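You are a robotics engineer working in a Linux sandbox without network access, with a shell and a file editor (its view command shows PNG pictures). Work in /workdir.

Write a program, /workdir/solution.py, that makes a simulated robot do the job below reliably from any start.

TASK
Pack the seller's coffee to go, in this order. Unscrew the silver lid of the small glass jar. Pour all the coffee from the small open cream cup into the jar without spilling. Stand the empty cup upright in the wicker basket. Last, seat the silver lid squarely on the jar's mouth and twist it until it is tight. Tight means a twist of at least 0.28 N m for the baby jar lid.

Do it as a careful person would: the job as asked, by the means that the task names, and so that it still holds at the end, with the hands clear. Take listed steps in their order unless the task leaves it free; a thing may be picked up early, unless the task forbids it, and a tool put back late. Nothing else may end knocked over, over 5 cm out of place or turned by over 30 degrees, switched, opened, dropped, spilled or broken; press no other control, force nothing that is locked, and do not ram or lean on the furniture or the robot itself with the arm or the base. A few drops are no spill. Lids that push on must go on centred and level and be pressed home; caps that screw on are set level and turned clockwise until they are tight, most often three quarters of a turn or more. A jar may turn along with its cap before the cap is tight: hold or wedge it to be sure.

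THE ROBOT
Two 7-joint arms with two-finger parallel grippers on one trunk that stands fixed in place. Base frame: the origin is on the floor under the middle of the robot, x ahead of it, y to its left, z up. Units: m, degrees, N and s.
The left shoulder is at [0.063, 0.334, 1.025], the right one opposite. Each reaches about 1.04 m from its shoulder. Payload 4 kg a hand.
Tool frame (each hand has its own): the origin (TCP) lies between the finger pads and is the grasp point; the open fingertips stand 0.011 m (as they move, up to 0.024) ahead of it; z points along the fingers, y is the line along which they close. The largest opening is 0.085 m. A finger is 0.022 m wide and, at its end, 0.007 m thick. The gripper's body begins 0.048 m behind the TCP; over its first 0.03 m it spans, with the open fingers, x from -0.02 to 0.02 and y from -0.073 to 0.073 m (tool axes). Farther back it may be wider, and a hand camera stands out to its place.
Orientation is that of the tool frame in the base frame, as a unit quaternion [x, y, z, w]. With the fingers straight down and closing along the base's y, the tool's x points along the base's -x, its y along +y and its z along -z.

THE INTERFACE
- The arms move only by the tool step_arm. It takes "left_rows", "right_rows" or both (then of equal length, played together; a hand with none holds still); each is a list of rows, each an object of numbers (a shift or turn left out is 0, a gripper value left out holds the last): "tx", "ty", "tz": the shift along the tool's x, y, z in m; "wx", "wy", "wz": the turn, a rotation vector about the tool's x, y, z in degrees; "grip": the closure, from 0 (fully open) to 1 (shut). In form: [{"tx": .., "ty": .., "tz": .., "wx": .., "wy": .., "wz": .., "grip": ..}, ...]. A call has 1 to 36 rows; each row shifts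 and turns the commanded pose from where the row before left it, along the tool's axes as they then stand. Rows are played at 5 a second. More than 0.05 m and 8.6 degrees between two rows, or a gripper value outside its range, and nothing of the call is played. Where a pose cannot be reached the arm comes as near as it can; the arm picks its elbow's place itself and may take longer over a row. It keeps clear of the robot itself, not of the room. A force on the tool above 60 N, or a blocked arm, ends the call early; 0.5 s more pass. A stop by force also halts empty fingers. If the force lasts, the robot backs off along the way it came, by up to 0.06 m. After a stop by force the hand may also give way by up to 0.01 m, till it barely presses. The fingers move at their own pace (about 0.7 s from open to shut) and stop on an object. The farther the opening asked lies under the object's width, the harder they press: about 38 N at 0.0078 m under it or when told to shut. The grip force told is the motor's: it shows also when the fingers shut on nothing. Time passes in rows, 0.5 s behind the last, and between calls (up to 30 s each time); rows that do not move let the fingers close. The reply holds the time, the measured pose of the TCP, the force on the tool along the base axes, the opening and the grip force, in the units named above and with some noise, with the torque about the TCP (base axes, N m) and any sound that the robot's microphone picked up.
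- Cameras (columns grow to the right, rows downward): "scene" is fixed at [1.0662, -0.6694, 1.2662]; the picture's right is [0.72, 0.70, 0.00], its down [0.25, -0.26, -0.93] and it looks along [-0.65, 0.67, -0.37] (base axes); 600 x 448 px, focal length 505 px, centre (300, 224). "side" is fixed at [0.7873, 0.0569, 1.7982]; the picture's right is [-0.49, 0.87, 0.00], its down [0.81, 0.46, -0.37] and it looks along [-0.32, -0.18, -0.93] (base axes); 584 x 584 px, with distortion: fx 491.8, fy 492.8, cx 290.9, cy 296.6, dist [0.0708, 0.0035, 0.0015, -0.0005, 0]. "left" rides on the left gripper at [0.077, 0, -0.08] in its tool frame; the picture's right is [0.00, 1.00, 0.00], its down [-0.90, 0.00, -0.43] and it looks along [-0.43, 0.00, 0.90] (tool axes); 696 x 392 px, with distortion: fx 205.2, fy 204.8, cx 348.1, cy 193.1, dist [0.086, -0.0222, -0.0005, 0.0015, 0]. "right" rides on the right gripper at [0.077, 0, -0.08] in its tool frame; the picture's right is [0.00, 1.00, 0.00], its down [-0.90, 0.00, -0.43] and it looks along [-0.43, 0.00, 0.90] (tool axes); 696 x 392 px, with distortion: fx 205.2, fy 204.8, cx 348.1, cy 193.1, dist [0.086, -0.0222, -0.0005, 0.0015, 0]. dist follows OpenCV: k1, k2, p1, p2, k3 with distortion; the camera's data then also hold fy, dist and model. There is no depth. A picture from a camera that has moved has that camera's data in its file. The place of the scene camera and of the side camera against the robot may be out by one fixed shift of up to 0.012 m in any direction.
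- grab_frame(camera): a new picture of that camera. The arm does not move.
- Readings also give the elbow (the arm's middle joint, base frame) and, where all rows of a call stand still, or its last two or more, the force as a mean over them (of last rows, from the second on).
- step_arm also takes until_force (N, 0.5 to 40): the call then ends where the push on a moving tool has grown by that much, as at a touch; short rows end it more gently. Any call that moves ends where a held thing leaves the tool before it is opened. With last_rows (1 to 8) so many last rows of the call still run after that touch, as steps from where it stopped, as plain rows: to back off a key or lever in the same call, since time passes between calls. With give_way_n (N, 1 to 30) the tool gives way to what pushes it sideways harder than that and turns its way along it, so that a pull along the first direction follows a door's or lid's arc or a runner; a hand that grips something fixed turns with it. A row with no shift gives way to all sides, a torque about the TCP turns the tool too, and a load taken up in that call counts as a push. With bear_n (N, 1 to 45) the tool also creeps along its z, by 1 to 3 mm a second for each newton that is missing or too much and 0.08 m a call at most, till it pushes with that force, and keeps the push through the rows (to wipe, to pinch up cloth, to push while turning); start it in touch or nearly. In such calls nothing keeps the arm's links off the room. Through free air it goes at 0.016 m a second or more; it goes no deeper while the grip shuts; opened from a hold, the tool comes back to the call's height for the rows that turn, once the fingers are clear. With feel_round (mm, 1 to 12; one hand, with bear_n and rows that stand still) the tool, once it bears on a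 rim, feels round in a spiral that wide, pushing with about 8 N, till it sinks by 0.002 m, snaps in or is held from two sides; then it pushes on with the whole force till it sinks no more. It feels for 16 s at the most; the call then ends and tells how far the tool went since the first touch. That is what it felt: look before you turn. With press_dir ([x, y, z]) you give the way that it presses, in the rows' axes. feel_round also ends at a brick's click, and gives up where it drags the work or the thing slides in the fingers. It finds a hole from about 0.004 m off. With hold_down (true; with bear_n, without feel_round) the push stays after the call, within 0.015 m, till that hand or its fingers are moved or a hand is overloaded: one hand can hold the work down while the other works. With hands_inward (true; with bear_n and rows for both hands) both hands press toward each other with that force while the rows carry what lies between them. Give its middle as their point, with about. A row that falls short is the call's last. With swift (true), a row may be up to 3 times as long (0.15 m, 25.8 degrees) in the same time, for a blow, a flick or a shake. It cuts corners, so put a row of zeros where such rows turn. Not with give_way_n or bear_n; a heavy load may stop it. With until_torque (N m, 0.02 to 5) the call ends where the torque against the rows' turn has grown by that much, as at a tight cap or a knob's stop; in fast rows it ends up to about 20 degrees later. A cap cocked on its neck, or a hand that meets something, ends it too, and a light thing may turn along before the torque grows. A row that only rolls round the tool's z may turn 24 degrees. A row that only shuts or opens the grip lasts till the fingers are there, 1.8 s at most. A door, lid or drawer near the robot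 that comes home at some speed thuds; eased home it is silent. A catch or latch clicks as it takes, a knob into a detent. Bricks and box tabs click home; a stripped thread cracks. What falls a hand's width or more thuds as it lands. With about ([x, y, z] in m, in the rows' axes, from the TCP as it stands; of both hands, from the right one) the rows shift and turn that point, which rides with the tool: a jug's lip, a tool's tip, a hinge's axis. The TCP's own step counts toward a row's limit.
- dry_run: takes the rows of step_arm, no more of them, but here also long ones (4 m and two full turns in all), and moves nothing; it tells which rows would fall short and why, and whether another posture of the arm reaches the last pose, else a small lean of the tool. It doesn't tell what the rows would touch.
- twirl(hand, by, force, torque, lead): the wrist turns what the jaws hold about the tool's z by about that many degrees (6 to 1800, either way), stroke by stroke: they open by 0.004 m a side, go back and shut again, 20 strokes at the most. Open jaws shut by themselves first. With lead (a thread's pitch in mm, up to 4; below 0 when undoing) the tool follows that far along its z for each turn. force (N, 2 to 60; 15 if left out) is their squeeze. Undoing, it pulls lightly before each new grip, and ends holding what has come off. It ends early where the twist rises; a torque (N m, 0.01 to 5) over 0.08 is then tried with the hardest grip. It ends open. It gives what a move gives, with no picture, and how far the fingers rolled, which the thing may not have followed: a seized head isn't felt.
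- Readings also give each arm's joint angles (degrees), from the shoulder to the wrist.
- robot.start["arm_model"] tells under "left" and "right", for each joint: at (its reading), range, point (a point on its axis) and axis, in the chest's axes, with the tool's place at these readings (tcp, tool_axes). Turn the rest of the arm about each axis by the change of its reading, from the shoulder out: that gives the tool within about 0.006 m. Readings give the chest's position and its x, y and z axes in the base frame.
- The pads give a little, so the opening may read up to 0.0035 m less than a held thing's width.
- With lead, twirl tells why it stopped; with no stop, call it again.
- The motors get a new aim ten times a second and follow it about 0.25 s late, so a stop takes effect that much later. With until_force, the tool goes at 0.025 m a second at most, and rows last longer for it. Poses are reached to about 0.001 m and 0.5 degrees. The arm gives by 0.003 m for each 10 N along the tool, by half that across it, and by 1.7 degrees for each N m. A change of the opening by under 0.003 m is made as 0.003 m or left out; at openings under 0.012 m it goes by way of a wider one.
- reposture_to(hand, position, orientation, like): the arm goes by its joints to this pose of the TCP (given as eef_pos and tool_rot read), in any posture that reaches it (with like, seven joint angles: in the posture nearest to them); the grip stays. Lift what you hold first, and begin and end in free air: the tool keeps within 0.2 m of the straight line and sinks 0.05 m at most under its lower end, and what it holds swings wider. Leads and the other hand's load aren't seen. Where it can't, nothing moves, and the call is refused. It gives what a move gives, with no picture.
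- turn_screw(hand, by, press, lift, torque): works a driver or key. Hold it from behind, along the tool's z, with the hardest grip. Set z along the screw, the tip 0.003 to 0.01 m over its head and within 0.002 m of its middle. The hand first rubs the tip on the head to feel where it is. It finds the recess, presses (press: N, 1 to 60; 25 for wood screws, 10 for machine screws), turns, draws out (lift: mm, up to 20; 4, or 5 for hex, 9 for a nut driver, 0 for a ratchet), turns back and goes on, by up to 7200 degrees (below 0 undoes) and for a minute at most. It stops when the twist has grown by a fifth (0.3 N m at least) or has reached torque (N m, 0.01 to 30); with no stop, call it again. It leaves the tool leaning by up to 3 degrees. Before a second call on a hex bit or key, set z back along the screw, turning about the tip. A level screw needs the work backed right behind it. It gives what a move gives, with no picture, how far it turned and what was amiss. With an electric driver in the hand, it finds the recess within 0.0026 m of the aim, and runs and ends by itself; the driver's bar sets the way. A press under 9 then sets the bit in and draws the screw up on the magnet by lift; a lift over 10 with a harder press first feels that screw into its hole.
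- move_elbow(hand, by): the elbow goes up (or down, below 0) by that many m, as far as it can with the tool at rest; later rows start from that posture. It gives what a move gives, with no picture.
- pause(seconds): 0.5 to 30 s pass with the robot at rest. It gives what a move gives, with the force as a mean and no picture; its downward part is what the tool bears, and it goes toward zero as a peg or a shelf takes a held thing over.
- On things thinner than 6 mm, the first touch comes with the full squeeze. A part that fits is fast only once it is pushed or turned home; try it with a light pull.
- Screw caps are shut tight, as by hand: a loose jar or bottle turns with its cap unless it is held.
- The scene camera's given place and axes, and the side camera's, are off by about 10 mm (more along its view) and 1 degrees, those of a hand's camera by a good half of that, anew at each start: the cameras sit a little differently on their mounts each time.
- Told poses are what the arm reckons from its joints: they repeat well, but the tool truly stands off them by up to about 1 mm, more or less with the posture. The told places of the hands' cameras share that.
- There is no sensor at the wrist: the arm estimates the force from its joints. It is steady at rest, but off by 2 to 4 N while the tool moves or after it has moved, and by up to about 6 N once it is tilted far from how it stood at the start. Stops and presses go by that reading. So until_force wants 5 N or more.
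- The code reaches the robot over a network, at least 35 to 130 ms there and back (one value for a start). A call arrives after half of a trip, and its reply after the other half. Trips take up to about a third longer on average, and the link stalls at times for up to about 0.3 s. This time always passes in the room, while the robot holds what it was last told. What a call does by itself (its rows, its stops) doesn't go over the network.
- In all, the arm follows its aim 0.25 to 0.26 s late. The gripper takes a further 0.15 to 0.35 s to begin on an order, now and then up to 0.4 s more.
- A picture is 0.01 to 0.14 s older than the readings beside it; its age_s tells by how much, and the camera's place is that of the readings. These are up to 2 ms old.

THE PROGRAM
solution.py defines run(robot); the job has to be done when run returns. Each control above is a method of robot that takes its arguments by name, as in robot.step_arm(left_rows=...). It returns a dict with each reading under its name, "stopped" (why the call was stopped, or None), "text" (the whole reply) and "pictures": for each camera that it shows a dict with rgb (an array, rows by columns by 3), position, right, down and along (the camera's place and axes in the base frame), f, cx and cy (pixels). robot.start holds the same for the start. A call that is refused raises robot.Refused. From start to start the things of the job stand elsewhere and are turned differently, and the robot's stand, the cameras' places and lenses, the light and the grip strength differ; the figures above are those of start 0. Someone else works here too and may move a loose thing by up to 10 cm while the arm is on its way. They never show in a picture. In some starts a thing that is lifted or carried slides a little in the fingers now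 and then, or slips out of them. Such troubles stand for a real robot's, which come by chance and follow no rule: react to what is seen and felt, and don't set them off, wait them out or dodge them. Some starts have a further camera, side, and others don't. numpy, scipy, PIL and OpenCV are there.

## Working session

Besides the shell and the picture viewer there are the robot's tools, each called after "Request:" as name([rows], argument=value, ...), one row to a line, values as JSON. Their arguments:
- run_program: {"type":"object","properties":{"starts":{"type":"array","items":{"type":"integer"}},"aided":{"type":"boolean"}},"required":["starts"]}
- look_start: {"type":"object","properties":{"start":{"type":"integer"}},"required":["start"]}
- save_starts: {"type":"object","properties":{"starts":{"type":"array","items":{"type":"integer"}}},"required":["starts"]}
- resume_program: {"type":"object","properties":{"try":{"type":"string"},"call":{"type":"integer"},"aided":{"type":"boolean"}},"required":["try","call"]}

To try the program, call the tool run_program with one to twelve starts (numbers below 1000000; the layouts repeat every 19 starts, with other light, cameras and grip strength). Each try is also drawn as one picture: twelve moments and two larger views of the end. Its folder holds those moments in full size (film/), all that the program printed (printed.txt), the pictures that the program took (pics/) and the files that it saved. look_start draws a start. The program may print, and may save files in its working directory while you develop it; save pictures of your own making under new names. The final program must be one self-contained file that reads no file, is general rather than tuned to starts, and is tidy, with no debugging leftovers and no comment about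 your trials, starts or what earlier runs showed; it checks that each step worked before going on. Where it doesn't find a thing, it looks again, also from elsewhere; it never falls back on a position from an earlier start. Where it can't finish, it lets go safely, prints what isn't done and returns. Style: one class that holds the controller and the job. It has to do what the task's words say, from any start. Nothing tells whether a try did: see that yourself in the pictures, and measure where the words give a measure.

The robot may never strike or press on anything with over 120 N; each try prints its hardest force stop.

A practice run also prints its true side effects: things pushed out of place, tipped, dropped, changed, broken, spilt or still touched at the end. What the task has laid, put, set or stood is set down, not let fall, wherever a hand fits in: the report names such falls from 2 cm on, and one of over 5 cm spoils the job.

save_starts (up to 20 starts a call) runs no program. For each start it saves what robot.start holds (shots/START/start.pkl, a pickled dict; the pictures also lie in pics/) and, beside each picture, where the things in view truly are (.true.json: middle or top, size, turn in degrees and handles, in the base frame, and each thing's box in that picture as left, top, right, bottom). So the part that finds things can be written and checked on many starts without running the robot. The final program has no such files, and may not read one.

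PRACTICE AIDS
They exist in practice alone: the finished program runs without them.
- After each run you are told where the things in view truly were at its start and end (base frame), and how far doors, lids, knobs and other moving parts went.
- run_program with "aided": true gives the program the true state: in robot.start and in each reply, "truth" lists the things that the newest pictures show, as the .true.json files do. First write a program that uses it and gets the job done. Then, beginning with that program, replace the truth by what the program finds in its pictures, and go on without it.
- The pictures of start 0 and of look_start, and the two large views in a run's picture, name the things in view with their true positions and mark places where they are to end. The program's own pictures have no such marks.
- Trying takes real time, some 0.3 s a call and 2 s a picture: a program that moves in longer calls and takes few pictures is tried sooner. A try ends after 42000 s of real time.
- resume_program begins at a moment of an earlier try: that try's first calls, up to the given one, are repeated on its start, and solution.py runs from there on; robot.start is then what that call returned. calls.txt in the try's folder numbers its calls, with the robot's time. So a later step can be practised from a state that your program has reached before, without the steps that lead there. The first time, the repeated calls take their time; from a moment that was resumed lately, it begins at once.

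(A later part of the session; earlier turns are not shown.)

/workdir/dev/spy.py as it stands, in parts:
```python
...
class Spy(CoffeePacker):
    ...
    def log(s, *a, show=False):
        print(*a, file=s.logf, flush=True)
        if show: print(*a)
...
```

```bash
cd /workdir && cat > dev/lg.sh <<'E'
#!/bin/bash
# usage: lg.sh run from to  -> log lines between call numbers
awk -v a=$2 -v b=$3 '/^[0-9]+ /{n=$1} n>=a && n<=b' runs/$1/log.txt | grep -v 'File "\|^    [a-z~^]\|^     *[~^]\|Traceback\|^$' | grep -v "TRUE" | sed 's/stopped in row/STOP/; s/(right hand): the force on the tool changed by as much as was asked.*//; s/ Tz [-0-9.]* [-0-9.]*//' | cut -c1-${4:-170}
E
chmod +x dev/lg.sh; for r in 62 66 67 69; do grep "in hand lid" runs/017_start$r/log.txt | tr -s ' ' | sed 's/in hand lid//' | tr '\n' ';'; echo; done; echo; dev/lg.sh 017_start67 84 88; echo; dev/lg.sh 017_start69 44 56; dev/lg.sh 017_start69 76 92; dev/lg.sh 017_start69 196 212; grep "TRUE.*\(jar\|cup\|basket\)" runs/017_start69/log.txt | tail -50 | cut -c12- | tr '\n' ';'
```

```text
  49 [-3.7 -0.1 0. ] tilt -2.6;  52 [-4.7 0. 0.4] tilt -4.0;  128 [-0.8 0.5 2.1] tilt -3.0;  130 [-1.1 0.6 1.9] tilt -2.8;  132 [-1.6 0.7 2.5] tilt -3.3;
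  53 [-1.4 0.7 1.3] tilt -3.1;  56 [-2.5 0.5 3.5] tilt -3.6;  133 [-0.7 0.6 2.9] tilt -4.4;  135 [-1.7 0.4 2.3] tilt -2.8;  137 [-1.7 0.4 2.2] tilt -3.2;
  49 [-2.4 0.2 0.2] tilt -3.1;  52 [-4.7 0.9 3.2] tilt -5.2;  162 [-2.4 -0.2 1.3] tilt -3.4;  164 [-2. 0.7 -0. ] tilt -3.1;  166 [-2.5 1.1 -0. ] tilt -3.2;
  127 [-0.7 0.7 1.2] tilt -0.4;  130 [-1.8 0.6 4.1] tilt -5.4;  247 [-1. -0. 3.2] tilt -3.0;  249 [-2.1 1.3 0.9] tilt -1.9;  251 [-3.1 1.3 1.6] tilt -1.7;

87 187.6 stow_cup>find>travel>rise r [0.564, -0.0353, 0.9499] q [31, 34, -26, 97, -112, -56, 71] F [0.1, 0.3, -1.7] w 0.062 32.8 
Refused: it found no way there; nothing moved
The above exception was the direct cause of the following exception:
              orientation=Rotation.from_matrix(pose[1]).as_quat().tolist())
RuntimeError: reposture_to was refused: it found no way there; nothing moved
   in hand cup 89 [-7.5 -0.1  7.8] tilt -4.1

44 102.9 unscrew>regrip_lid r [0.6282, -0.1519, 0.8746] q [26, 48, 18, 67, -14, 67, -58] F [0.5, 0.5, 2.6] w 0.0725 0.0 
45 104.8 unscrew>regrip_lid>shut_on r [0.6279, -0.1518, 0.8747] q [26, 48, 18, 67, -14, 67, -58] F [0.5, 0.1, 2.4] w 0.058 37.7 
46 108.1 unscrew r [0.6291, -0.1509, 0.8752] q [16, 47, -2, 66, 2, 66, 12] F [-2.1, 2.6, 3.8] w 0.058 37.8 
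47 110.3 unscrew>lid_lifts r [0.6301, -0.152, 0.8876] q [16, 47, -2, 65, 2, 68, 12] F [0.6, 1.2, 1.6] w 0.058 37.6 
48 113.9 unscrew>glide r [0.6284, -0.1522, 0.9206] q [20, 44, 7, 63, -5, 72, -24] F [-0.2, -0.1, 0.2] w 0.058 36.9 
RuntimeError: there is no free place for the lid
49 114.9 let_go>let_go>rise r [0.6281, -0.1526, 0.9497] q [20, 43, 7, 60, -5, 77, -24] F [0.2, -0.3, 1.0] w 0.058 37.8 
50 119.9 let_go>let_go r [0.6286, -0.1518, 0.8751] q [21, 47, 7, 67, -5, 66, -24] F [0.9, 2.1, 2.4] w 0.058 37.2 STOP 22 
51 121.2 let_go>let_go>open r [0.6285, -0.1518, 0.8751] q [21, 47, 7, 67, -5, 66, -24] F [0.8, 1.8, 1.9] w 0.0736 0.0 
52 123.2 let_go>let_go>rise r [0.629, -0.1519, 0.949] q [20, 43, 7, 60, -5, 77, -24] F [-0.8, 0.1, 1.0] w 0.0736 0.1 
53 124.3 let_go>let_go>open r [0.6289, -0.152, 0.9487] q [20, 43, 7, 60, -5, 77, -24] F [-0.9, 0.0, 1.3] w 0.0851 0.1 
54 125.5 let_go>let_go>release_jar>open l [0.6256, -0.1509, 0.827] q [60, 63, 5, 91, -59, -51, 21] F [-1.9, -1.1, 2.8] w 0.0848 0.0 
55 128.3 let_go>let_go>release_jar l [0.4918, -0.1267, 0.9689] q [71, 40, 2, 110, -74, -56, 31] F [-0.6, -0.2, 3.0] w 0.0848 0.0 
56 135.3 let_go>let_go>release_jar>park_left>travel l [0.3597, 0.5802, 1.1499] q [-45, -6, 4, 98, -13, 66, 32] F [-0.8, -0.8, 0.9] w 0.0848 0.1 
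76 166.1 unscrew>regrip_lid>open r [0.6258, -0.1514, 0.9499] q [19, 43, 4, 60, -3, 77, -26] F [-0.2, -0.4, 1.2] w 0.0725 0.0 
77 167.9 unscrew>regrip_lid r [0.6249, -0.1529, 0.8707] q [24, 47, 13, 69, -10, 65, -61] F [-0.1, 1.2, 0.6] w 0.0725 0.1 
78 169.9 unscrew>regrip_lid>shut_on r [0.6255, -0.1528, 0.8716] q [24, 47, 12, 69, -10, 65, -61] F [1.7, 2.8, 2.9] w 0.0571 37.8 
79 173.3 unscrew r [0.6234, -0.1497, 0.872] q [14, 47, -7, 68, 5, 66, 8] F [0.0, 8.7, 0.6] w 0.0577 38.0 
80 175.8 unscrew>regrip_lid>open r [0.6233, -0.1476, 0.872] q [14, 47, -6, 68, 5, 66, 6] F [-0.3, 0.5, 1.3] w 0.0725 0.0 
81 178.3 unscrew>regrip_lid r [0.6276, -0.1607, 0.8725] q [23, 47, 12, 68, -9, 66, -58] F [0.9, 1.7, 2.4] w 0.0725 0.0 
82 180.4 unscrew>regrip_lid>shut_on r [0.6274, -0.1612, 0.8727] q [23, 47, 12, 68, -9, 66, -58] F [0.4, 1.7, 2.7] w 0.0568 38.0 
83 183.9 unscrew r [0.6365, -0.1487, 0.8808] q [14, 47, -6, 67, 5, 65, 6] F [0.6, -0.9, 1.3] w 0.0 30.2 STOP 13 (right hand): the held thing left the tool; the commanded 
RuntimeError: the right hand was stopped: STOP 13 (right hand): the held thing left the tool; the commanded pose is now the measured one
84 185.1 let_go>let_go>open r [0.6365, -0.1487, 0.8807] q [14, 47, -6, 67, 5, 65, 6] F [0.4, -1.0, 1.1] w 0.0148 0.0 
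85 186.2 let_go>let_go>rise r [0.6363, -0.1489, 0.9501] q [14, 43, -6, 60, 4, 75, 6] F [0.4, 1.1, 2.0] w 0.0148 0.1 
86 188.0 let_go>let_go>open r [0.6365, -0.1489, 0.9501] q [14, 43, -6, 60, 4, 75, 6] F [0.3, 1.1, 2.2] w 0.0848 0.1 
87 189.4 let_go>let_go>release_jar>open l [0.6091, -0.1626, 0.8299] q [61, 62, 4, 92, -60, -52, 22] F [-1.0, 0.6, 3.6] w 0.0851 0.1 
88 192.2 let_go>let_go>release_jar l [0.4879, -0.1268, 0.9694] q [71, 40, 1, 110, -74, -57, 31] F [-0.2, -0.6, 1.9] w 0.0851 0.2 
89 200.6 let_go>let_go>release_jar>park_left>travel l [0.3602, 0.5806, 1.1504] q [-47, -6, 2, 98, -13, 66, 32] F [-0.7, -1.4, 1.6] w 0.0851 0.1 
90 202.0 look_round>travel r [0.5915, -0.1648, 0.9639] q [13, 22, -5, 100, 4, 32, -2] F [-0.1, -0.3, 0.5] w 0.0848 0.1 
     see 91 #23 lid 0.065 span 0.13 0.99 [0.6061, -0.1623, 0.0] 0.1s
     see 91 #23 neck 0.0482 span 0.13 0.31 [0.6051, -0.1626, 0.0] 0.2s
92 203.1 look_round>find>travel r [0.5926, -0.1637, 0.9638] q [13, 23, -5, 100, 4, 32, -2] F [-0.1, -0.4, 0.0] w 0.0848 0.2 
     see 93 #24 lid 0.065 span 0.13 0.99 [0.6059, -0.1624, 0.0] 0.1s
196 393.3 stow_cup>take>shut_on r [0.5904, -0.2931, 0.8291] q [3, 35, -2, 127, -3, -20, 3] F [0.8, -1.2, 0.0] w 0.0619 37.3 
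197 396.4 stow_cup>take>glide r [0.5905, -0.293, 0.9146] q [4, 22, 0, 123, -4, -3, 4] F [-0.2, -1.5, 0.4] w 0.0619 37.1 
   in hand cup 198 [-1.5  0.6  2.1] tilt -1.4
199 397.6 stow_cup>find>travel>rise r [0.5901, -0.2931, 0.9492] q [5, 18, 2, 120, -4, 4, 4] F [-1.3, -0.4, 1.4] w 0.0619 37.4 
200 400.1 stow_cup>find>travel r [0.4504, 0.0091, 1.0029] q [34, 11, -7, 118, 1, 12, 0] F [-0.7, -0.1, 0.6] w 0.0619 36.6 
     see 201 #56 basket 0.082 span 0.13 0.73 [0.5982, 0.1372, 99.5489] 0.2s
202 403.7 stow_cup>glide r [0.6036, 0.1449, 0.9691] q [23, 40, -22, 80, 2, 24, 20] F [-0.1, -1.1, -0.6] w 0.0619 36.6 
   in hand cup 203 [1.3 0.5 2. ] tilt -16.8
204 405.9 stow_cup>glide r [0.6001, 0.1412, 0.9379] q [11, 45, -35, 98, 4, -8, 27] F [0.4, -2.3, -1.3] w 0.0619 37.3 
205 410.0 stow_cup>put r [0.6005, 0.141, 0.8673] q [11, 54, -35, 99, 4, -16, 31] F [0.5, -0.7, 1.9] w 0.0619 36.4 STOP 17 
RuntimeError: the right hand was stopped: STOP 17 
206 411.4 let_go>let_go>rise r [0.5997, 0.1399, 0.9498] q [10, 44, -37, 97, 2, -7, 29] F [-1.1, -2.2, 0.7] w 0.0619 36.9 
207 416.9 let_go>let_go r [0.6014, 0.142, 0.8651] q [12, 54, -34, 99, 5, -16, 30] F [0.4, -0.8, 2.5] w 0.0619 37.2 STOP 24 
208 418.1 let_go>let_go>open r [0.6011, 0.1415, 0.8656] q [11, 54, -35, 99, 5, -16, 30] F [0.4, 0.3, 1.6] w 0.0776 0.1 
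209 419.5 let_go>let_go>rise r [0.6003, 0.1418, 0.9502] q [11, 44, -36, 97, 3, -6, 28] F [0.2, -1.6, 1.7] w 0.0776 0.0 
210 420.7 let_go>let_go>open r [0.6001, 0.142, 0.95] q [11, 44, -36, 97, 3, -6, 28] F [0.0, -1.7, 1.8] w 0.0851 0.1 
211 423.0 look_round>travel r [0.5719, -0.1743, 0.963] q [18, 20, 2, 105, -3, 30, 4] F [1.4, -2.0, 2.0] w 0.0851 0.1 
     see 212 #58 lid 0.065 span 0.13 0.28 [0.5436, -0.2304, 0.0] 0.0s
     see 212 #58 neck 0.0482 span 0.13 0.86 [0.6054, -0.1632, 0.0] 0.2s
baby jar lid [0.599, -0.161, 0.863] 119.0 7;baby jar [0.607, -0.161, 0.831] -146.0 0;baby jar lid [0.607, -0.161, 0.861] 119.0 0;baby jar lid [0.606, -0.163, 0.861] -160.0 1;baby jar lid [0.607, -0.163, 0.861] -157.0 0;baby jar lid [0.606, -0.163, 0.861] 4.0 1;baby jar lid [0.607, -0.162, 0.861] 4.0 0;baby jar lid [0.606, -0.164, 0.875] 84.0 1;baby jar lid [0.606, -0.163, 0.906] 45.0 0;baby jar lid [0.666, -0.483, 0.907] 38.0 0;baby jar lid [0.667, -0.483, 0.844] 38.0 0;baby jar lid [0.668, -0.483, 0.833] 39.0 5;baby jar lid [0.669, -0.484, 0.81] 39.0 5;baby jar lid [0.668, -0.484, 0.807] 38.0 0;snack cup [0.618, -0.373, 0.91] -74.0 0;snack cup [0.5, -0.095, 0.917] -108.0 7;snack cup [0.54, -0.107, 0.91] -108.0 7;snack cup [0.588, -0.123, 0.901] -107.0 4;snack cup [0.622, -0.162, 0.927] 78.0 114;snack cup [0.587, -0.122, 0.901] -108.0 8;snack cup [0.492, -0.093, 0.922] -108.0 8;snack cup [0.492, -0.093, 0.944] -108.0 8;snack cup [0.593, -0.293, 0.944] -86.0 5;snack cup [0.593, -0.292, 0.863] -85.0 5;snack cup [0.593, -0.292, 0.848] -85.0 5;snack cup [0.593, -0.292, 0.828] -86.0 6;snack cup [0.591, -0.293, 0.826] -86.0 0;snack cup [0.59, -0.293, 0.911] -86.0 4;snack cup [0.59, -0.293, 0.946] -86.0 4;snack cup [0.45, 0.009, 1.0] -48.0 3;snack cup [0.603, 0.144, 0.965] -34.0 6;snack cup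 [0.6, 0.141, 0.934] -34.0 10;snack cup [0.601, 0.141, 0.863] -33.0 9;snack cup [0.6, 0.14, 0.946] -33.0 10;snack cup [0.602, 0.142, 0.861] -33.0 9;snack cup [0.605, 0.147, 0.833] -33.0 0;baby jar lid [0.668, -0.484, 0.892] 38.0 0;baby jar lid [0.607, -0.164, 0.894] 140.0 4;baby jar lid [0.608, -0.162, 0.882] 140.0 3;baby jar lid [0.608, -0.162, 0.877] 140.0 2;baby jar lid [0.609, -0.162, 0.87] 140.0 0;baby jar lid [0.606, -0.163, 0.861] 140.0 0;baby jar [0.607, -0.162, 0.831] -146.0 0;baby jar lid [0.607, -0.162, 0.859] -20.0 0;baby jar [0.607, -0.162, 0.831] -146.0 0;baby jar lid [0.607, -0.162, 0.858] -100.0 0;baby jar [0.605, -0.164, 0.831] -149.0 0;baby jar lid [0.605, -0.164, 0.858] -134.0 0;baby jar [0.607, -0.163, 0.831] -146.0 0;baby jar lid [0.607, -0.163, 0.858] -131.0 0;
```

```bash
cd /workdir && awk '/^[0-9]+ /{n=$1} n>=56 && n<=91' runs/017_start69/log.txt | grep -v 'File "\|^    [a-z~^]\|^     *[~^]\|Traceback\|^$' | grep -v "TRUE \(salt\|pepper\|kitchen\|mixing\|serving\|custard\|coin\|scale\)" | cut -c1-185 | sed -n '12,75p'; sed -n 76,86p runs/017_start69/calls.txt | cut -c1-250
```

```text
     see 66 #18 lid 0.065 span 0 0.78 [0.626, -0.1527, 0.0] 0.0s
67 155.4 unscrew>hold_jar>travel l [0.4886, -0.1285, 0.97] q [70, 40, -1, 109, -75, -58, 32] F [0.2, 0.2, 2.4] Tz -0.01 -0.1 w 0.0848 0.0 
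68 156.2 unscrew>hold_jar>open l [0.4889, -0.1283, 0.9701] q [70, 40, -1, 109, -75, -58, 32] F [0.0, 0.3, 2.5] Tz -0.03 -0.11 w 0.0848 0.1 
     see 69 #19 lid 0.065 span 0 0.79 [0.626, -0.152, 0.0] 0.0s
70 158.1 unscrew>hold_jar l [0.5536, -0.1389, 0.8512] q [65, 58, 2, 102, -62, -58, 18] F [-1.2, 0.0, 3.8] Tz -0.02 -0.02 w 0.0848 0.2 
     see 71 #20 lid 0.065 span 0 0.80 [0.6258, -0.1518, 0.0] 0.0s
72 161.7 unscrew>hold_jar l [0.6224, -0.1511, 0.8265] q [60, 63, 4, 91, -59, -52, 21] F [-0.9, 0.1, 2.3] Tz 0.0 -0.08 w 0.0848 0.0 
     see 73 #21 lid 0.065 span 0 0.90 [0.6251, -0.1516, 0.0] 0.1s
74 163.8 unscrew>hold_jar>shut_on l [0.6226, -0.1515, 0.8271] q [60, 63, 4, 91, -60, -51, 22] F [-0.4, -0.5, 2.3] Tz -0.01 0.06 w 0.0636 37.7 
      TRUE baby jar lid [0.628, -0.153, 0.861] 101.0 0
     see 75 #22 lid 0.065 span 0 0.67 [0.6255, -0.1538, 0.0] 0.1s
76 166.1 unscrew>regrip_lid>open r [0.6258, -0.1514, 0.9499] q [19, 43, 4, 60, -3, 77, -26] F [-0.2, -0.4, 1.2] Tz -0.03 0.09 w 0.0725 0.0 
77 167.9 unscrew>regrip_lid r [0.6249, -0.1529, 0.8707] q [24, 47, 13, 69, -10, 65, -61] F [-0.1, 1.2, 0.6] Tz -0.02 0.07 w 0.0725 0.1 
78 169.9 unscrew>regrip_lid>shut_on r [0.6255, -0.1528, 0.8716] q [24, 47, 12, 69, -10, 65, -61] F [1.7, 2.8, 2.9] Tz -0.04 0.04 w 0.0571 37.8 
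79 173.3 unscrew r [0.6234, -0.1497, 0.872] q [14, 47, -7, 68, 5, 66, 8] F [0.0, 8.7, 0.6] Tz -0.92 0.81 w 0.0577 38.0 
      TRUE baby jar [0.616, -0.153, 0.831] -143.0 1
      TRUE baby jar lid [0.616, -0.154, 0.861] 137.0 1
80 175.8 unscrew>regrip_lid>open r [0.6233, -0.1476, 0.872] q [14, 47, -6, 68, 5, 66, 6] F [-0.3, 0.5, 1.3] Tz -0.09 0.07 w 0.0725 0.0 
      TRUE baby jar [0.618, -0.15, 0.831] -144.0 0
      TRUE baby jar lid [0.617, -0.15, 0.861] 135.0 0
81 178.3 unscrew>regrip_lid r [0.6276, -0.1607, 0.8725] q [23, 47, 12, 68, -9, 66, -58] F [0.9, 1.7, 2.4] Tz -0.05 0.07 w 0.0725 0.0 
82 180.4 unscrew>regrip_lid>shut_on r [0.6274, -0.1612, 0.8727] q [23, 47, 12, 68, -9, 66, -58] F [0.4, 1.7, 2.7] Tz -0.08 0.1 w 0.0568 38.0 
83 183.9 unscrew r [0.6365, -0.1487, 0.8808] q [14, 47, -6, 67, 5, 65, 6] F [0.6, -0.9, 1.3] Tz -0.01 -0.12 w 0.0 30.2 stopped in row 13 (right hand): the held thing left the tool; the 
      TRUE baby jar [0.603, -0.161, 0.834] -146.0 7
      TRUE baby jar lid [0.599, -0.161, 0.863] 119.0 7
RuntimeError: the right hand was stopped: stopped in row 13 (right hand): the held thing left the tool; the commanded pose is now the measured one
84 185.1 let_go>let_go>open r [0.6365, -0.1487, 0.8807] q [14, 47, -6, 67, 5, 65, 6] F [0.4, -1.0, 1.1] Tz -0.01 -0.14 w 0.0148 0.0 
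85 186.2 let_go>let_go>rise r [0.6363, -0.1489, 0.9501] q [14, 43, -6, 60, 4, 75, 6] F [0.4, 1.1, 2.0] Tz -0.19 -0.17 w 0.0148 0.1 
86 188.0 let_go>let_go>open r [0.6365, -0.1489, 0.9501] q [14, 43, -6, 60, 4, 75, 6] F [0.3, 1.1, 2.2] Tz -0.18 -0.16 w 0.0848 0.1 
87 189.4 let_go>let_go>release_jar>open l [0.6091, -0.1626, 0.8299] q [61, 62, 4, 92, -60, -52, 22] F [-1.0, 0.6, 3.6] Tz -0.18 -0.15 w 0.0851 0.1 
      TRUE baby jar [0.607, -0.161, 0.831] -146.0 0
      TRUE baby jar lid [0.607, -0.161, 0.861] 119.0 0
88 192.2 let_go>let_go>release_jar l [0.4879, -0.1268, 0.9694] q [71, 40, 1, 110, -74, -57, 31] F [-0.2, -0.6, 1.9] Tz -0.19 -0.05 w 0.0851 0.2 
89 200.6 let_go>let_go>release_jar>park_left>travel l [0.3602, 0.5806, 1.1504] q [-47, -6, 2, 98, -13, 66, 32] F [-0.7, -1.4, 1.6] Tz -0.17 -0.07 w 0.0851 0.1 
90 202.0 look_round>travel r [0.5915, -0.1648, 0.9639] q [13, 22, -5, 100, 4, 32, -2] F [-0.1, -0.3, 0.5] Tz -0.14 -0.12 w 0.0848 0.1 
     see 91 #23 lid 0.065 span 0.13 0.99 [0.6061, -0.1623, 0.0] 0.1s
     see 91 #23 neck 0.0482 span 0.13 0.31 [0.6051, -0.1626, 0.0] 0.2s
76 166.1 s step_arm
77 167.9 s step_arm
78 169.9 s step_arm
79 173.3 s step_arm
80 175.8 s step_arm
81 178.3 s step_arm
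82 180.4 s step_arm
83 183.9 s step_arm
84 185.1 s step_arm
85 186.2 s step_arm
86 188.0 s step_arm
```

```bash
cd /workdir && sed -n 1,420p dev/main.py
```

```text
"""Packs the coffee to go: opens the jar, pours the cup into it, stands the cup in the basket, shuts the jar."""
from contextlib import suppress

import cv2
import numpy as np
from scipy.ndimage import map_coordinates
from scipy.optimize import least_squares
from scipy.spatial import cKDTree
from scipy.spatial.transform import Rotation

UP = np.array([0.0, 0.0, 1.0])

# The work place and its things (m).
TABLE = 0.800
SAFE_HEIGHT = TABLE + 0.15
BASKET_FLOOR = 0.007
MOUTH_HEIGHT, NECK_HEIGHT = 0.062, 0.0482
SHAPES = {  # half length, half width, squareness of the outline, height
    'jar': (0.033, 0.033, 2, 0.065),
    'lid': (0.029, 0.029, 2, 0.015),
    'cup': (0.0315, 0.0275, 4.2, 0.052),
    'basket': (0.131, 0.1065, 2, 0.082),
}
LOOKS = {  # the outlines that are looked for: half length, half width, squareness, least match
    'lid': (0.028, 0.028, 2, 0.55),
    'neck': (0.0274, 0.0274, 2, 0.53),
    'cup': (0.0322, 0.0282, 4.6, 0.6),
    'basket': (0.131, 0.1065, 2, 0.55),
}
GRIPS = {'jar': (52, 0.038), 'cup': (52, 0.029), 'lid': (90, 0.0215)}  # pitch of the tool, TCP over the foot
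HOLD_PITCH, HOLD_HEIGHT = 20, 0.026
STROKE = 80
THREAD_LEAD = 0.004

# The robot.
SHOULDERS = {'left': np.array([0.063, 0.334, 1.025]), 'right': np.array([0.063, -0.334, 1.025])}
UPPER_ARM, FOREARM, HAND_LENGTH = 0.4207, 0.3144, 0.3095
FULL_OPENING = 0.085
CAMERA_PLACE = np.array([0.077, 0.0, -0.08])
CAMERA_AXIS = np.array([-0.43, 0.0, 0.90])
LOOK_DOWN_PITCH = 64.5
OVERVIEWS = ((0.50, -0.36, 0), (0.60, -0.14, 0), (0.54, 0.14, 20))  # places that the camera looks down on
ATTEMPTS = 5


class CoffeePacker:
    """The controller and the job. A pose is (position, rotation matrix), a place is [x, y, turn in degrees].

    The right hand carries things and its camera does the looking; the left hand holds the jar.
    A step that does not work out raises RuntimeError and is tried again from a safe state.
    """

    def __init__(self, robot):
        self.robot = robot
        self.reading = robot.start
        self.places = {}
        self.clutter = np.empty((0, 3))
        self.bare_table = None
        self.wood = None
        self.mount = np.zeros(6)
        self.jar_open = False
        self.cup_full = True
        self.held = None
        self.held_width = 0.0
        self.first_grip = self.grip = None
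        self.holder = None

    # ------------------------------------------------------------------ geometry

    @staticmethod
    def turn(axis, degrees):
        return Rotation.from_rotvec(np.asarray(axis, float) * np.radians(degrees)).as_matrix()

    @staticmethod
    def heading(azimuth):
        return np.array([np.cos(np.radians(azimuth)), np.sin(np.radians(azimuth)), 0.0])

    @staticmethod
    def azimuth(vector):
        return np.degrees(np.arctan2(vector[1], vector[0]))

    @staticmethod
    def wrap(degrees):
        return (degrees + 180) % 360 - 180

    @staticmethod
    def point(place, height):
        return np.array([place[0], place[1], TABLE + height])

    @staticmethod
    def raised(pose, by):
        return pose[0] + by * UP, pose[1]

    @staticmethod
    def at_height(pose, z):
        return np.array([pose[0][0], pose[0][1], z]), pose[1]

    def aim(self, azimuth, pitch):
        """The tool pointing along an azimuth and pitched down, with its camera on the upper side."""
        return self.turn(UP, azimuth) @ self.turn([0, 1, 0], 90 + pitch) @ self.turn(UP, 180)

    def radial(self, hand, place):
        return self.azimuth(np.asarray(place[:2]) - SHOULDERS[hand][:2])

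    @staticmethod
    def outline(half_length, half_width, squareness, count):
        """Points of a superellipse about the origin, in the plane z = 0."""
        angle = np.linspace(0, 2 * np.pi, count, endpoint=False)
        cos, sin = np.cos(angle), np.sin(angle)
        radius = (abs(cos / half_length) ** squareness + abs(sin / half_width) ** squareness) ** (-1 / squareness)
        return np.column_stack([radius * cos, radius * sin, np.zeros(count)])

    def surface(self, name, place):
        """Points on a thing that stands at a place."""
        half_length, half_width, squareness, height = SHAPES[name]
        ring = self.outline(half_length, half_width, squareness, int(half_length * 1300))
        levels = np.linspace(0, height, int(height / 0.006) + 2)
        layers = [ring + z * UP for z in levels]
        if name == 'basket':
            layers += [ring * (0.62 + 0.3 * z / height) + z * UP for z in levels]
        else:
            layers += [ring * scale + height * UP for scale in (0.2, 0.4, 0.6, 0.8)]
        return np.vstack(layers) @ self.turn(UP, place[2]).T + self.point(place, 0)

    def hand_points(self, opening):
        """Points on the gripper and its camera, in the tool frame."""
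        def box(*sides):
            grid = [np.linspace(low, high, int((high - low) / 0.012) + 2) for low, high in sides]
            return np.stack(np.meshgrid(*grid), -1).reshape(-1, 3)

        pad = opening / 2
        finger = np.vstack([box((-0.011, 0.011), (pad, pad + 0.008), (-0.022, 0.018)),
                            box((-0.014, 0.014), (pad, pad + 0.016), (-0.035, -0.02)),
                            box((-0.014, 0.014), (pad, pad + 0.03), (-0.08, -0.04))])
        body = [self.outline(0.047, 0.047, 2, 20) + z * UP for z in np.arange(-HAND_LENGTH, -0.055, 0.0125)]
        return np.vstack([finger, finger * [1, -1, 1], *body,
                          box((-0.02, 0.02), (-0.04, 0.04), (-0.06, -0.048)),
                          box((0.04, 0.1), (-0.016, 0.016), (-0.11, -0.07)),
                          box((0.04, 0.09), (-0.047, 0.047), (-0.175, -0.13))])

    def obstacles(self, without, places=None, holder=None):
        """What a hand has to keep clear of: clutter, the things of the job and the left hand if it is at the jar."""
        things = [self.surface(name, place) for name, place in (places or self.places).items() if name not in without]
        if holder or self.holder:
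            hand = self.hand_points(FULL_OPENING)
            things += [hand @ rotation.T + position for position, rotation in (holder or self.holder)[1:]]
        return cKDTree(np.vstack([self.clutter, *things]))

    @staticmethod
    def clearance(points, poses, obstacles):
        """The least gap, up to 0.03 m, between the obstacles and tool-frame points taken through some poses."""
        swept = np.vstack([points @ rotation.T + position for position, rotation in poses])
        return min(0.03, obstacles.query(swept, distance_upper_bound=0.03)[0].min())

    def posture(self, hand, pose, near=(0,) * 7):
        """Elbow-up joint angles for a pose, the wrist being the one next to given angles, and the reach (m) to spare."""
        mirror = 1 if hand == 'left' else -1
        arm = pose[0] - HAND_LENGTH * pose[1][:, 2] - SHOULDERS[hand]
        span = np.linalg.norm(arm)
        at_shoulder = (UPPER_ARM ** 2 + span ** 2 - FOREARM ** 2) / (2 * UPPER_ARM * span)
        at_elbow = (span ** 2 - UPPER_ARM ** 2 - FOREARM ** 2) / (2 * UPPER_ARM * FOREARM)
        slope, inner, bend = np.degrees(np.arccos(np.clip([arm[2] / span, at_shoulder, at_elbow], -1, 1)))
        forearm = self.turn(UP, self.azimuth(arm)) @ self.turn([0, 1, 0], slope - inner + bend)
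        wrist = forearm.T @ pose[1] @ self.turn(UP, 180)
        twist = near[4] + self.wrap(2 * (mirror * self.azimuth(wrist[:, 2]) - near[4])) / 2
        wrist = self.turn(UP, -mirror * twist) @ wrist
        nod = np.degrees(np.arctan2(wrist[0, 2], wrist[2, 2]))
        roll = near[6] + self.wrap(mirror * self.azimuth(wrist[1, 1::-1]) - near[6])
        joint_room = min(145 - bend, 115 - abs(nod), 172 - abs(twist), 172 - abs(roll))
        joints = np.array([-mirror * self.azimuth(arm), slope - inner, 0, bend, twist, nod, roll])
        return joints, min(UPPER_ARM + FOREARM - span, 0.002 * joint_room)

    def spare_reach(self, hand, poses):
        return min(self.posture(hand, pose)[1] for pose in poses)

    # ------------------------------------------------------------------ motion

    def call(self, control, **arguments):
        try:
            self.reading = {**self.reading, **getattr(self.robot, control)(**arguments)}
        except self.robot.Refused as refusal:
            raise RuntimeError(f'{control} was refused: {refusal}') from refusal

    def pose(self, hand):
        return (np.array(self.reading[f'{hand}_eef_pos']),
                Rotation.from_quat(self.reading[f'{hand}_tool_rot']).as_matrix())

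    def width(self, hand):
        return self.reading[f'{hand}_grip_width']

    def rows(self, start, way, shift, turn):
        """Rows that lead from a pose through the poses of a way in straight lines."""
        rows = []
        position, rotation = start
        for goal_position, goal_rotation in way:
            swing = Rotation.from_matrix(rotation.T @ goal_rotation).as_rotvec(degrees=True)
            count = int(max(np.linalg.norm(goal_position - position) / shift, np.linalg.norm(swing) / turn)) + 1
            for _ in range(count):
                step = np.r_[rotation.T @ (goal_position - position), swing] / count
                rows.append(dict(zip(('tx', 'ty', 'tz', 'wx', 'wy', 'wz'), step.tolist())))
                rotation = rotation @ self.turn(swing / count, 1)
            position, rotation = goal_position, goal_rotation
        return rows

    def play(self, hand, rows, **options):
        """Plays rows and tells whether they were stopped."""
        for first in range(0, len(rows), 36):
            self.call('step_arm', **{f'{hand}_rows': rows[first:first + 36]}, **options)
            self.check_load()
            if self.reading['stopped']:
                return True
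        return False

    def check_load(self):
        if self.held and self.width('right') < self.held_width - 0.012:
            lost, self.held = self.held, None
            raise RuntimeError(f'the {lost} slipped out of the fingers')

    def check_arrival(self, hand, pose):
        position, rotation = self.pose(hand)
        if np.linalg.norm(position - pose[0]) > 0.008 or Rotation.from_matrix(rotation.T @ pose[1]).magnitude() > 0.08:
            raise RuntimeError(f'the {hand} hand fell short of its goal')

    def push(self, hand, way, shift=0.04, turn=8, **options):
        """Follows a way and tells whether something stopped the hand."""
        return self.play(hand, self.rows(self.pose(hand), way, shift, turn), **options)

    def move(self, hand, way, shift=0.04, turn=8, **options):
        """Follows a way that has to be free."""
        if self.push(hand, way, shift, turn, **options):
            raise RuntimeError(f'the {hand} hand was stopped: {self.reading["stopped"]}')
        self.check_arrival(hand, way[-1])

    def soft_way(self, pose, shift=0.02, turn=5):
        """A straight way of the right hand to a pose that starts and stops softly."""
        position, rotation = self.pose('right')
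        swing = Rotation.from_matrix(rotation.T @ pose[1]).as_rotvec(degrees=True)
        count = int(1.5 * max(np.linalg.norm(pose[0] - position) / shift, np.linalg.norm(swing) / turn)) + 3
        shares = (1 - np.cos(np.linspace(0, np.pi, count + 1)[1:])) / 2
        return [(position + share * (pose[0] - position), rotation @ self.turn(swing, share)) for share in shares]

    def glide(self, pose, shift=0.02, turn=5):
        self.move('right', self.soft_way(pose, shift, turn))

    def rise(self, hand):
        if self.pose(hand)[0][2] < SAFE_HEIGHT - 0.005:
            self.push(hand, [self.at_height(self.pose(hand), SAFE_HEIGHT)], shift=0.025)

    def travel(self, hand, pose):
        """Goes to a pose in free air, by the joints where the posture changes much."""
        self.rise(hand)
        joints = self.posture(hand, pose)[0]
        change = abs(joints - self.reading[f'{hand}_joint angles'])
        if self.holder is None and change[[2, 4, 6]].max() > 60 or hand == 'left':
            self.call('reposture_to', hand=hand, position=pose[0].tolist(), like=joints.tolist(),
                      orientation=Rotation.from_matrix(pose[1]).as_quat().tolist())
            self.check_load()
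            self.check_arrival(hand, pose)
        else:
            self.move(hand, [pose])

    def open(self, hand, opening=FULL_OPENING):
        if hand == 'right':
            self.held = None
        self.play(hand, [{'grip': float(np.clip(1 - opening / FULL_OPENING, 0, 1))}])

    def shut_on(self, hand, name, width):
        self.play(hand, [{'grip': 1.0}])
        if abs(self.width(hand) - width) > 0.005:
            self.open(hand)
            raise RuntimeError(f'the {hand} hand missed the {name}')

    def park_left(self):
        pose = np.array([0.36, 0.58, 1.15]), self.aim(20, 65)
        if np.linalg.norm(self.pose('left')[0] - pose[0]) > 0.02:
            self.travel('left', pose)

    # ------------------------------------------------------------------ seeing

    def snap(self):
        """A new picture from the right hand."""
        self.call('grab_frame', camera='right')
        return self.prepare(self.reading['pictures']['right'])

    def prepare(self, shot):
        """Adds to a picture its tint (log colour less that of the table's wood) and a shade in which each look stands out."""
        colours = np.log(cv2.GaussianBlur(shot['rgb'].astype(np.float32), (0, 0), 0.7) + 12)
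        if self.wood is None:
            self.wood = np.median(colours[:180].reshape(-1, 3), axis=0)
        red, _, blue = np.moveaxis(colours - self.wood, -1, 0)
        shades = {'lid': np.maximum(np.minimum(8 * blue - 6 * red, 8 * (red + 0.8)), -0.6),
                  'neck': 14 * blue - 8 * red,
                  'cup': np.maximum(np.minimum(6 * blue - 3 * red, 8 * (red + 0.4)), -0.2),
                  'basket': -3.5 * blue}
        return {**shot, 'tint': colours - self.wood, 'shades': shades,
                'axes': np.column_stack([shot['right'], shot['down'], shot['along']])}

    def pixels(self, picture, points, mount=None):
        """Where points fall in a picture (NaN far outside it), the error of the camera's mount taken out."""
        mount = self.mount if mount is None else mount
        seen = ((points - picture['position']) @ picture['axes'] - mount[:3]) @ self.turn(mount[3:], 1)
        depth = np.maximum(seen[..., 2], 1e-6)
        x, y = seen[..., 0] / depth, seen[..., 1] / depth
        square = x * x + y * y
        square = np.where(square < 3.6, square, np.nan)
        k1, k2, p1, p2, k3 = picture['dist']
        gain = 1 + square * (k1 + square * (k2 + square * k3))
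        return np.stack([picture['cx'] + picture['f'] * (x * gain + 2 * p1 * x * y + p2 * (square + 2 * x * x)),
                         picture['cy'] + picture['fy'] * (y * gain + 2 * p2 * x * y + p1 * (square + 2 * y * y))], -1)

    def sample(self, picture, layer, points):
        where = np.nan_to_num(self.pixels(picture, points), nan=-9)
        return map_coordinates(layer, [where[..., 1], where[..., 0]], order=1, cval=np.nan)

    def rim(self, look, count):
        """Points of an outline that is looked for, and their outward normals."""
        points = self.outline(*LOOKS[look][:3], count)
        normals = np.cross(np.roll(points, -1, 0) - np.roll(points, 1, 0), UP)
        return points, normals / np.linalg.norm(normals, axis=1, keepdims=True)

    def contrast(self, picture, look, points, normals, gap):
        """How much the picture shows the edge of a look at these points; 1 is a clear edge."""
        shade = picture['shades'][look]
        if look == 'neck':
            gap = max(gap, 0.0028)
        inside, outside = (self.sample(picture, shade, points + side * gap * normals) for side in (-1, 1))
        if look == 'neck':
            middle = self.sample(picture, shade, points)
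            return np.nan_to_num(middle - 0.7 * np.maximum(inside, outside) - 0.3 * np.minimum(inside, outside))
        return np.nan_to_num(inside - outside)

    def match(self, picture, look, centres, rotation, gap):
        """The share of an outline that the picture shows, for each of many centres."""
        points, normals = (part @ rotation.T for part in self.rim(look, 40))
        contrast = self.contrast(picture, look, centres[:, None] + points, normals, gap)
        return np.clip(contrast, -0.3, 1).mean(axis=1)

    def edges(self, picture, look, centre, rotation, reach=3.0):
        """Finds the outline within some pixels of where it is thought to be.

        Returns a function that tells, for a pose of the outline and a mount, how many pixels each edge point is off.
        """
        rim, rim_normals = self.rim(look, 120)
        points, normals = centre + rim @ rotation.T, rim_normals @ rotation.T
        pixel = np.linalg.norm(centre - picture['position']) / picture['f']
        offsets = np.linspace(-reach, reach, 25)
        trials = points[:, None] + normals[:, None] * offsets[:, None] * pixel
        contrast = self.contrast(picture, look, trials, normals[:, None], 1.1 * pixel)
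        best = np.argmax(contrast * np.exp(-(offsets / (1.5 * reach)) ** 2), axis=1)
        weight = np.clip(contrast[np.arange(len(rim)), best], 0, 1) * (abs(offsets[best]) < reach)
        found = self.pixels(picture, trials[np.arange(len(rim)), best])
        across = self.pixels(picture, points + np.cross(normals, rotation[:, 2]) * pixel) - self.pixels(picture, points)
        across = across[:, ::-1] * [-1, 1] / np.linalg.norm(across, axis=1, keepdims=True)

        def misfit(centre, rotation, mount=None, swell=0.0):
            off = ((self.pixels(picture, centre + rim @ rotation.T, mount) - found) * across).sum(axis=1)
            return np.nan_to_num(weight * (off + swell))
        return misfit

    def fit_pose(self, picture, look, centre, rotation, freedom):
        """Moves an outline onto its edges; freedom says how far (m, degrees) it may be off along and about its axes."""
        def moved(change):
            return centre + rotation @ (change[:3] * freedom[:3]), rotation @ self.turn(change[3:6] * freedom[3:], 1)

        def errors(change):
            off = misfit(*moved(change), swell=0.3 * change[6])
            return np.r_[0.6 * np.sign(off) * np.sqrt(np.log1p((off / 0.6) ** 2)), np.array([1] * 6 + [4]) * 0.5 * change]

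        for reach in (4.0, 2.0):
            misfit = self.edges(picture, look, centre, rotation, reach)
            centre, rotation = moved(least_squares(errors, np.zeros(7)).x)
        return centre, rotation

    def tint(self, picture, points):
        return [self.sample(picture, picture['tint'][..., k], points) for k in range(3)]

    def inside_fits(self, picture, look, centres):
        """Whether the colour in the middle of each trial place suits the thing."""
        red, green, blue = self.tint(picture, centres[:, None] + np.vstack([np.zeros(3), self.outline(0.012, 0.012, 2, 4)]))
        if look == 'lid':
            return ((blue - red > 0.05) & (blue > -0.5) & (abs(2 * green - red - blue) < 0.4)).all(axis=1)
        if look == 'cup' and self.cup_full:
            return (red < -0.6).any(axis=1)
        if look == 'basket' and self.held is None and self.cup_full:
            return ~(blue > -0.15).any(axis=1)
        return np.ones(len(centres), bool)

    def scan(self, picture, look, centre, span, step, turn_step):
        """Tries a level outline on a grid round a centre; returns rows of (match, x, y, turn), the best first."""
        steps = np.arange(-int(span / step), int(span / step) + 1) * step
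        centres = centre + np.stack(np.meshgrid(steps, steps, [0]), -1).reshape(-1, 3)
        centres = centres[self.inside_fits(picture, look, centres)]
        turns = np.array([0]) if look in ('lid', 'neck') else np.arange(0, 180, turn_step)
        gap = max(0.8 * step, 1.4 * (picture['position'][2] - centre[2]) / picture['f'])
        scores = np.array([self.match(picture, look, centres, self.turn(UP, turn), gap) for turn in turns])
        trials = np.column_stack([scores.max(axis=0), centres[:, :2], turns[scores.argmax(axis=0)]])
        return trials[np.argsort(-trials[:, 0])]

    def search(self, picture, look, height, place, span=0.0):
        """The best match of a level outline at a height, at a place or within a span round it: (match, place)."""
        step = 0.006 if look == 'basket' else 0.0015
        seeds = [place]
        if span > 0:
            seeds, trials = [], self.scan(picture, look, self.point(place, height), span, 2 * step, 22.5)
            trials = trials[cKDTree(self.clutter[:, :2]).query(trials[:, 1:3])[0] > 0.015]
            while len(trials) and len(seeds) < 5:
                seeds.append(trials[0, 1:])
                trials = trials[np.linalg.norm(trials[:, 1:3] - trials[0, 1:3], axis=1) > 8 * step]
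        trials = np.vstack([np.r_[0, place]] + [
            self.scan(picture, look, self.point(seed, height), 0.008 + 3 * step, step, 7.5)[:1] for seed in seeds])
        best = trials[trials[:, 0].argmax()]
        if best[0] < 0.3:
            return best[0], best[1:]
        freedom = np.array([0.01, 0.01, 0, 0, 0, 0 if look in ('lid', 'neck') else 10])
        centre, rotation = self.fit_pose(picture, look, self.point(best[1:], height), self.turn(UP, best[3]), freedom)
        return best[0], np.r_[centre[:2], self.azimuth(rotation[:, 0])]

    def look_of(self, name):
        """The outline by which a thing is known, and its height."""
        if name == 'jar':
```

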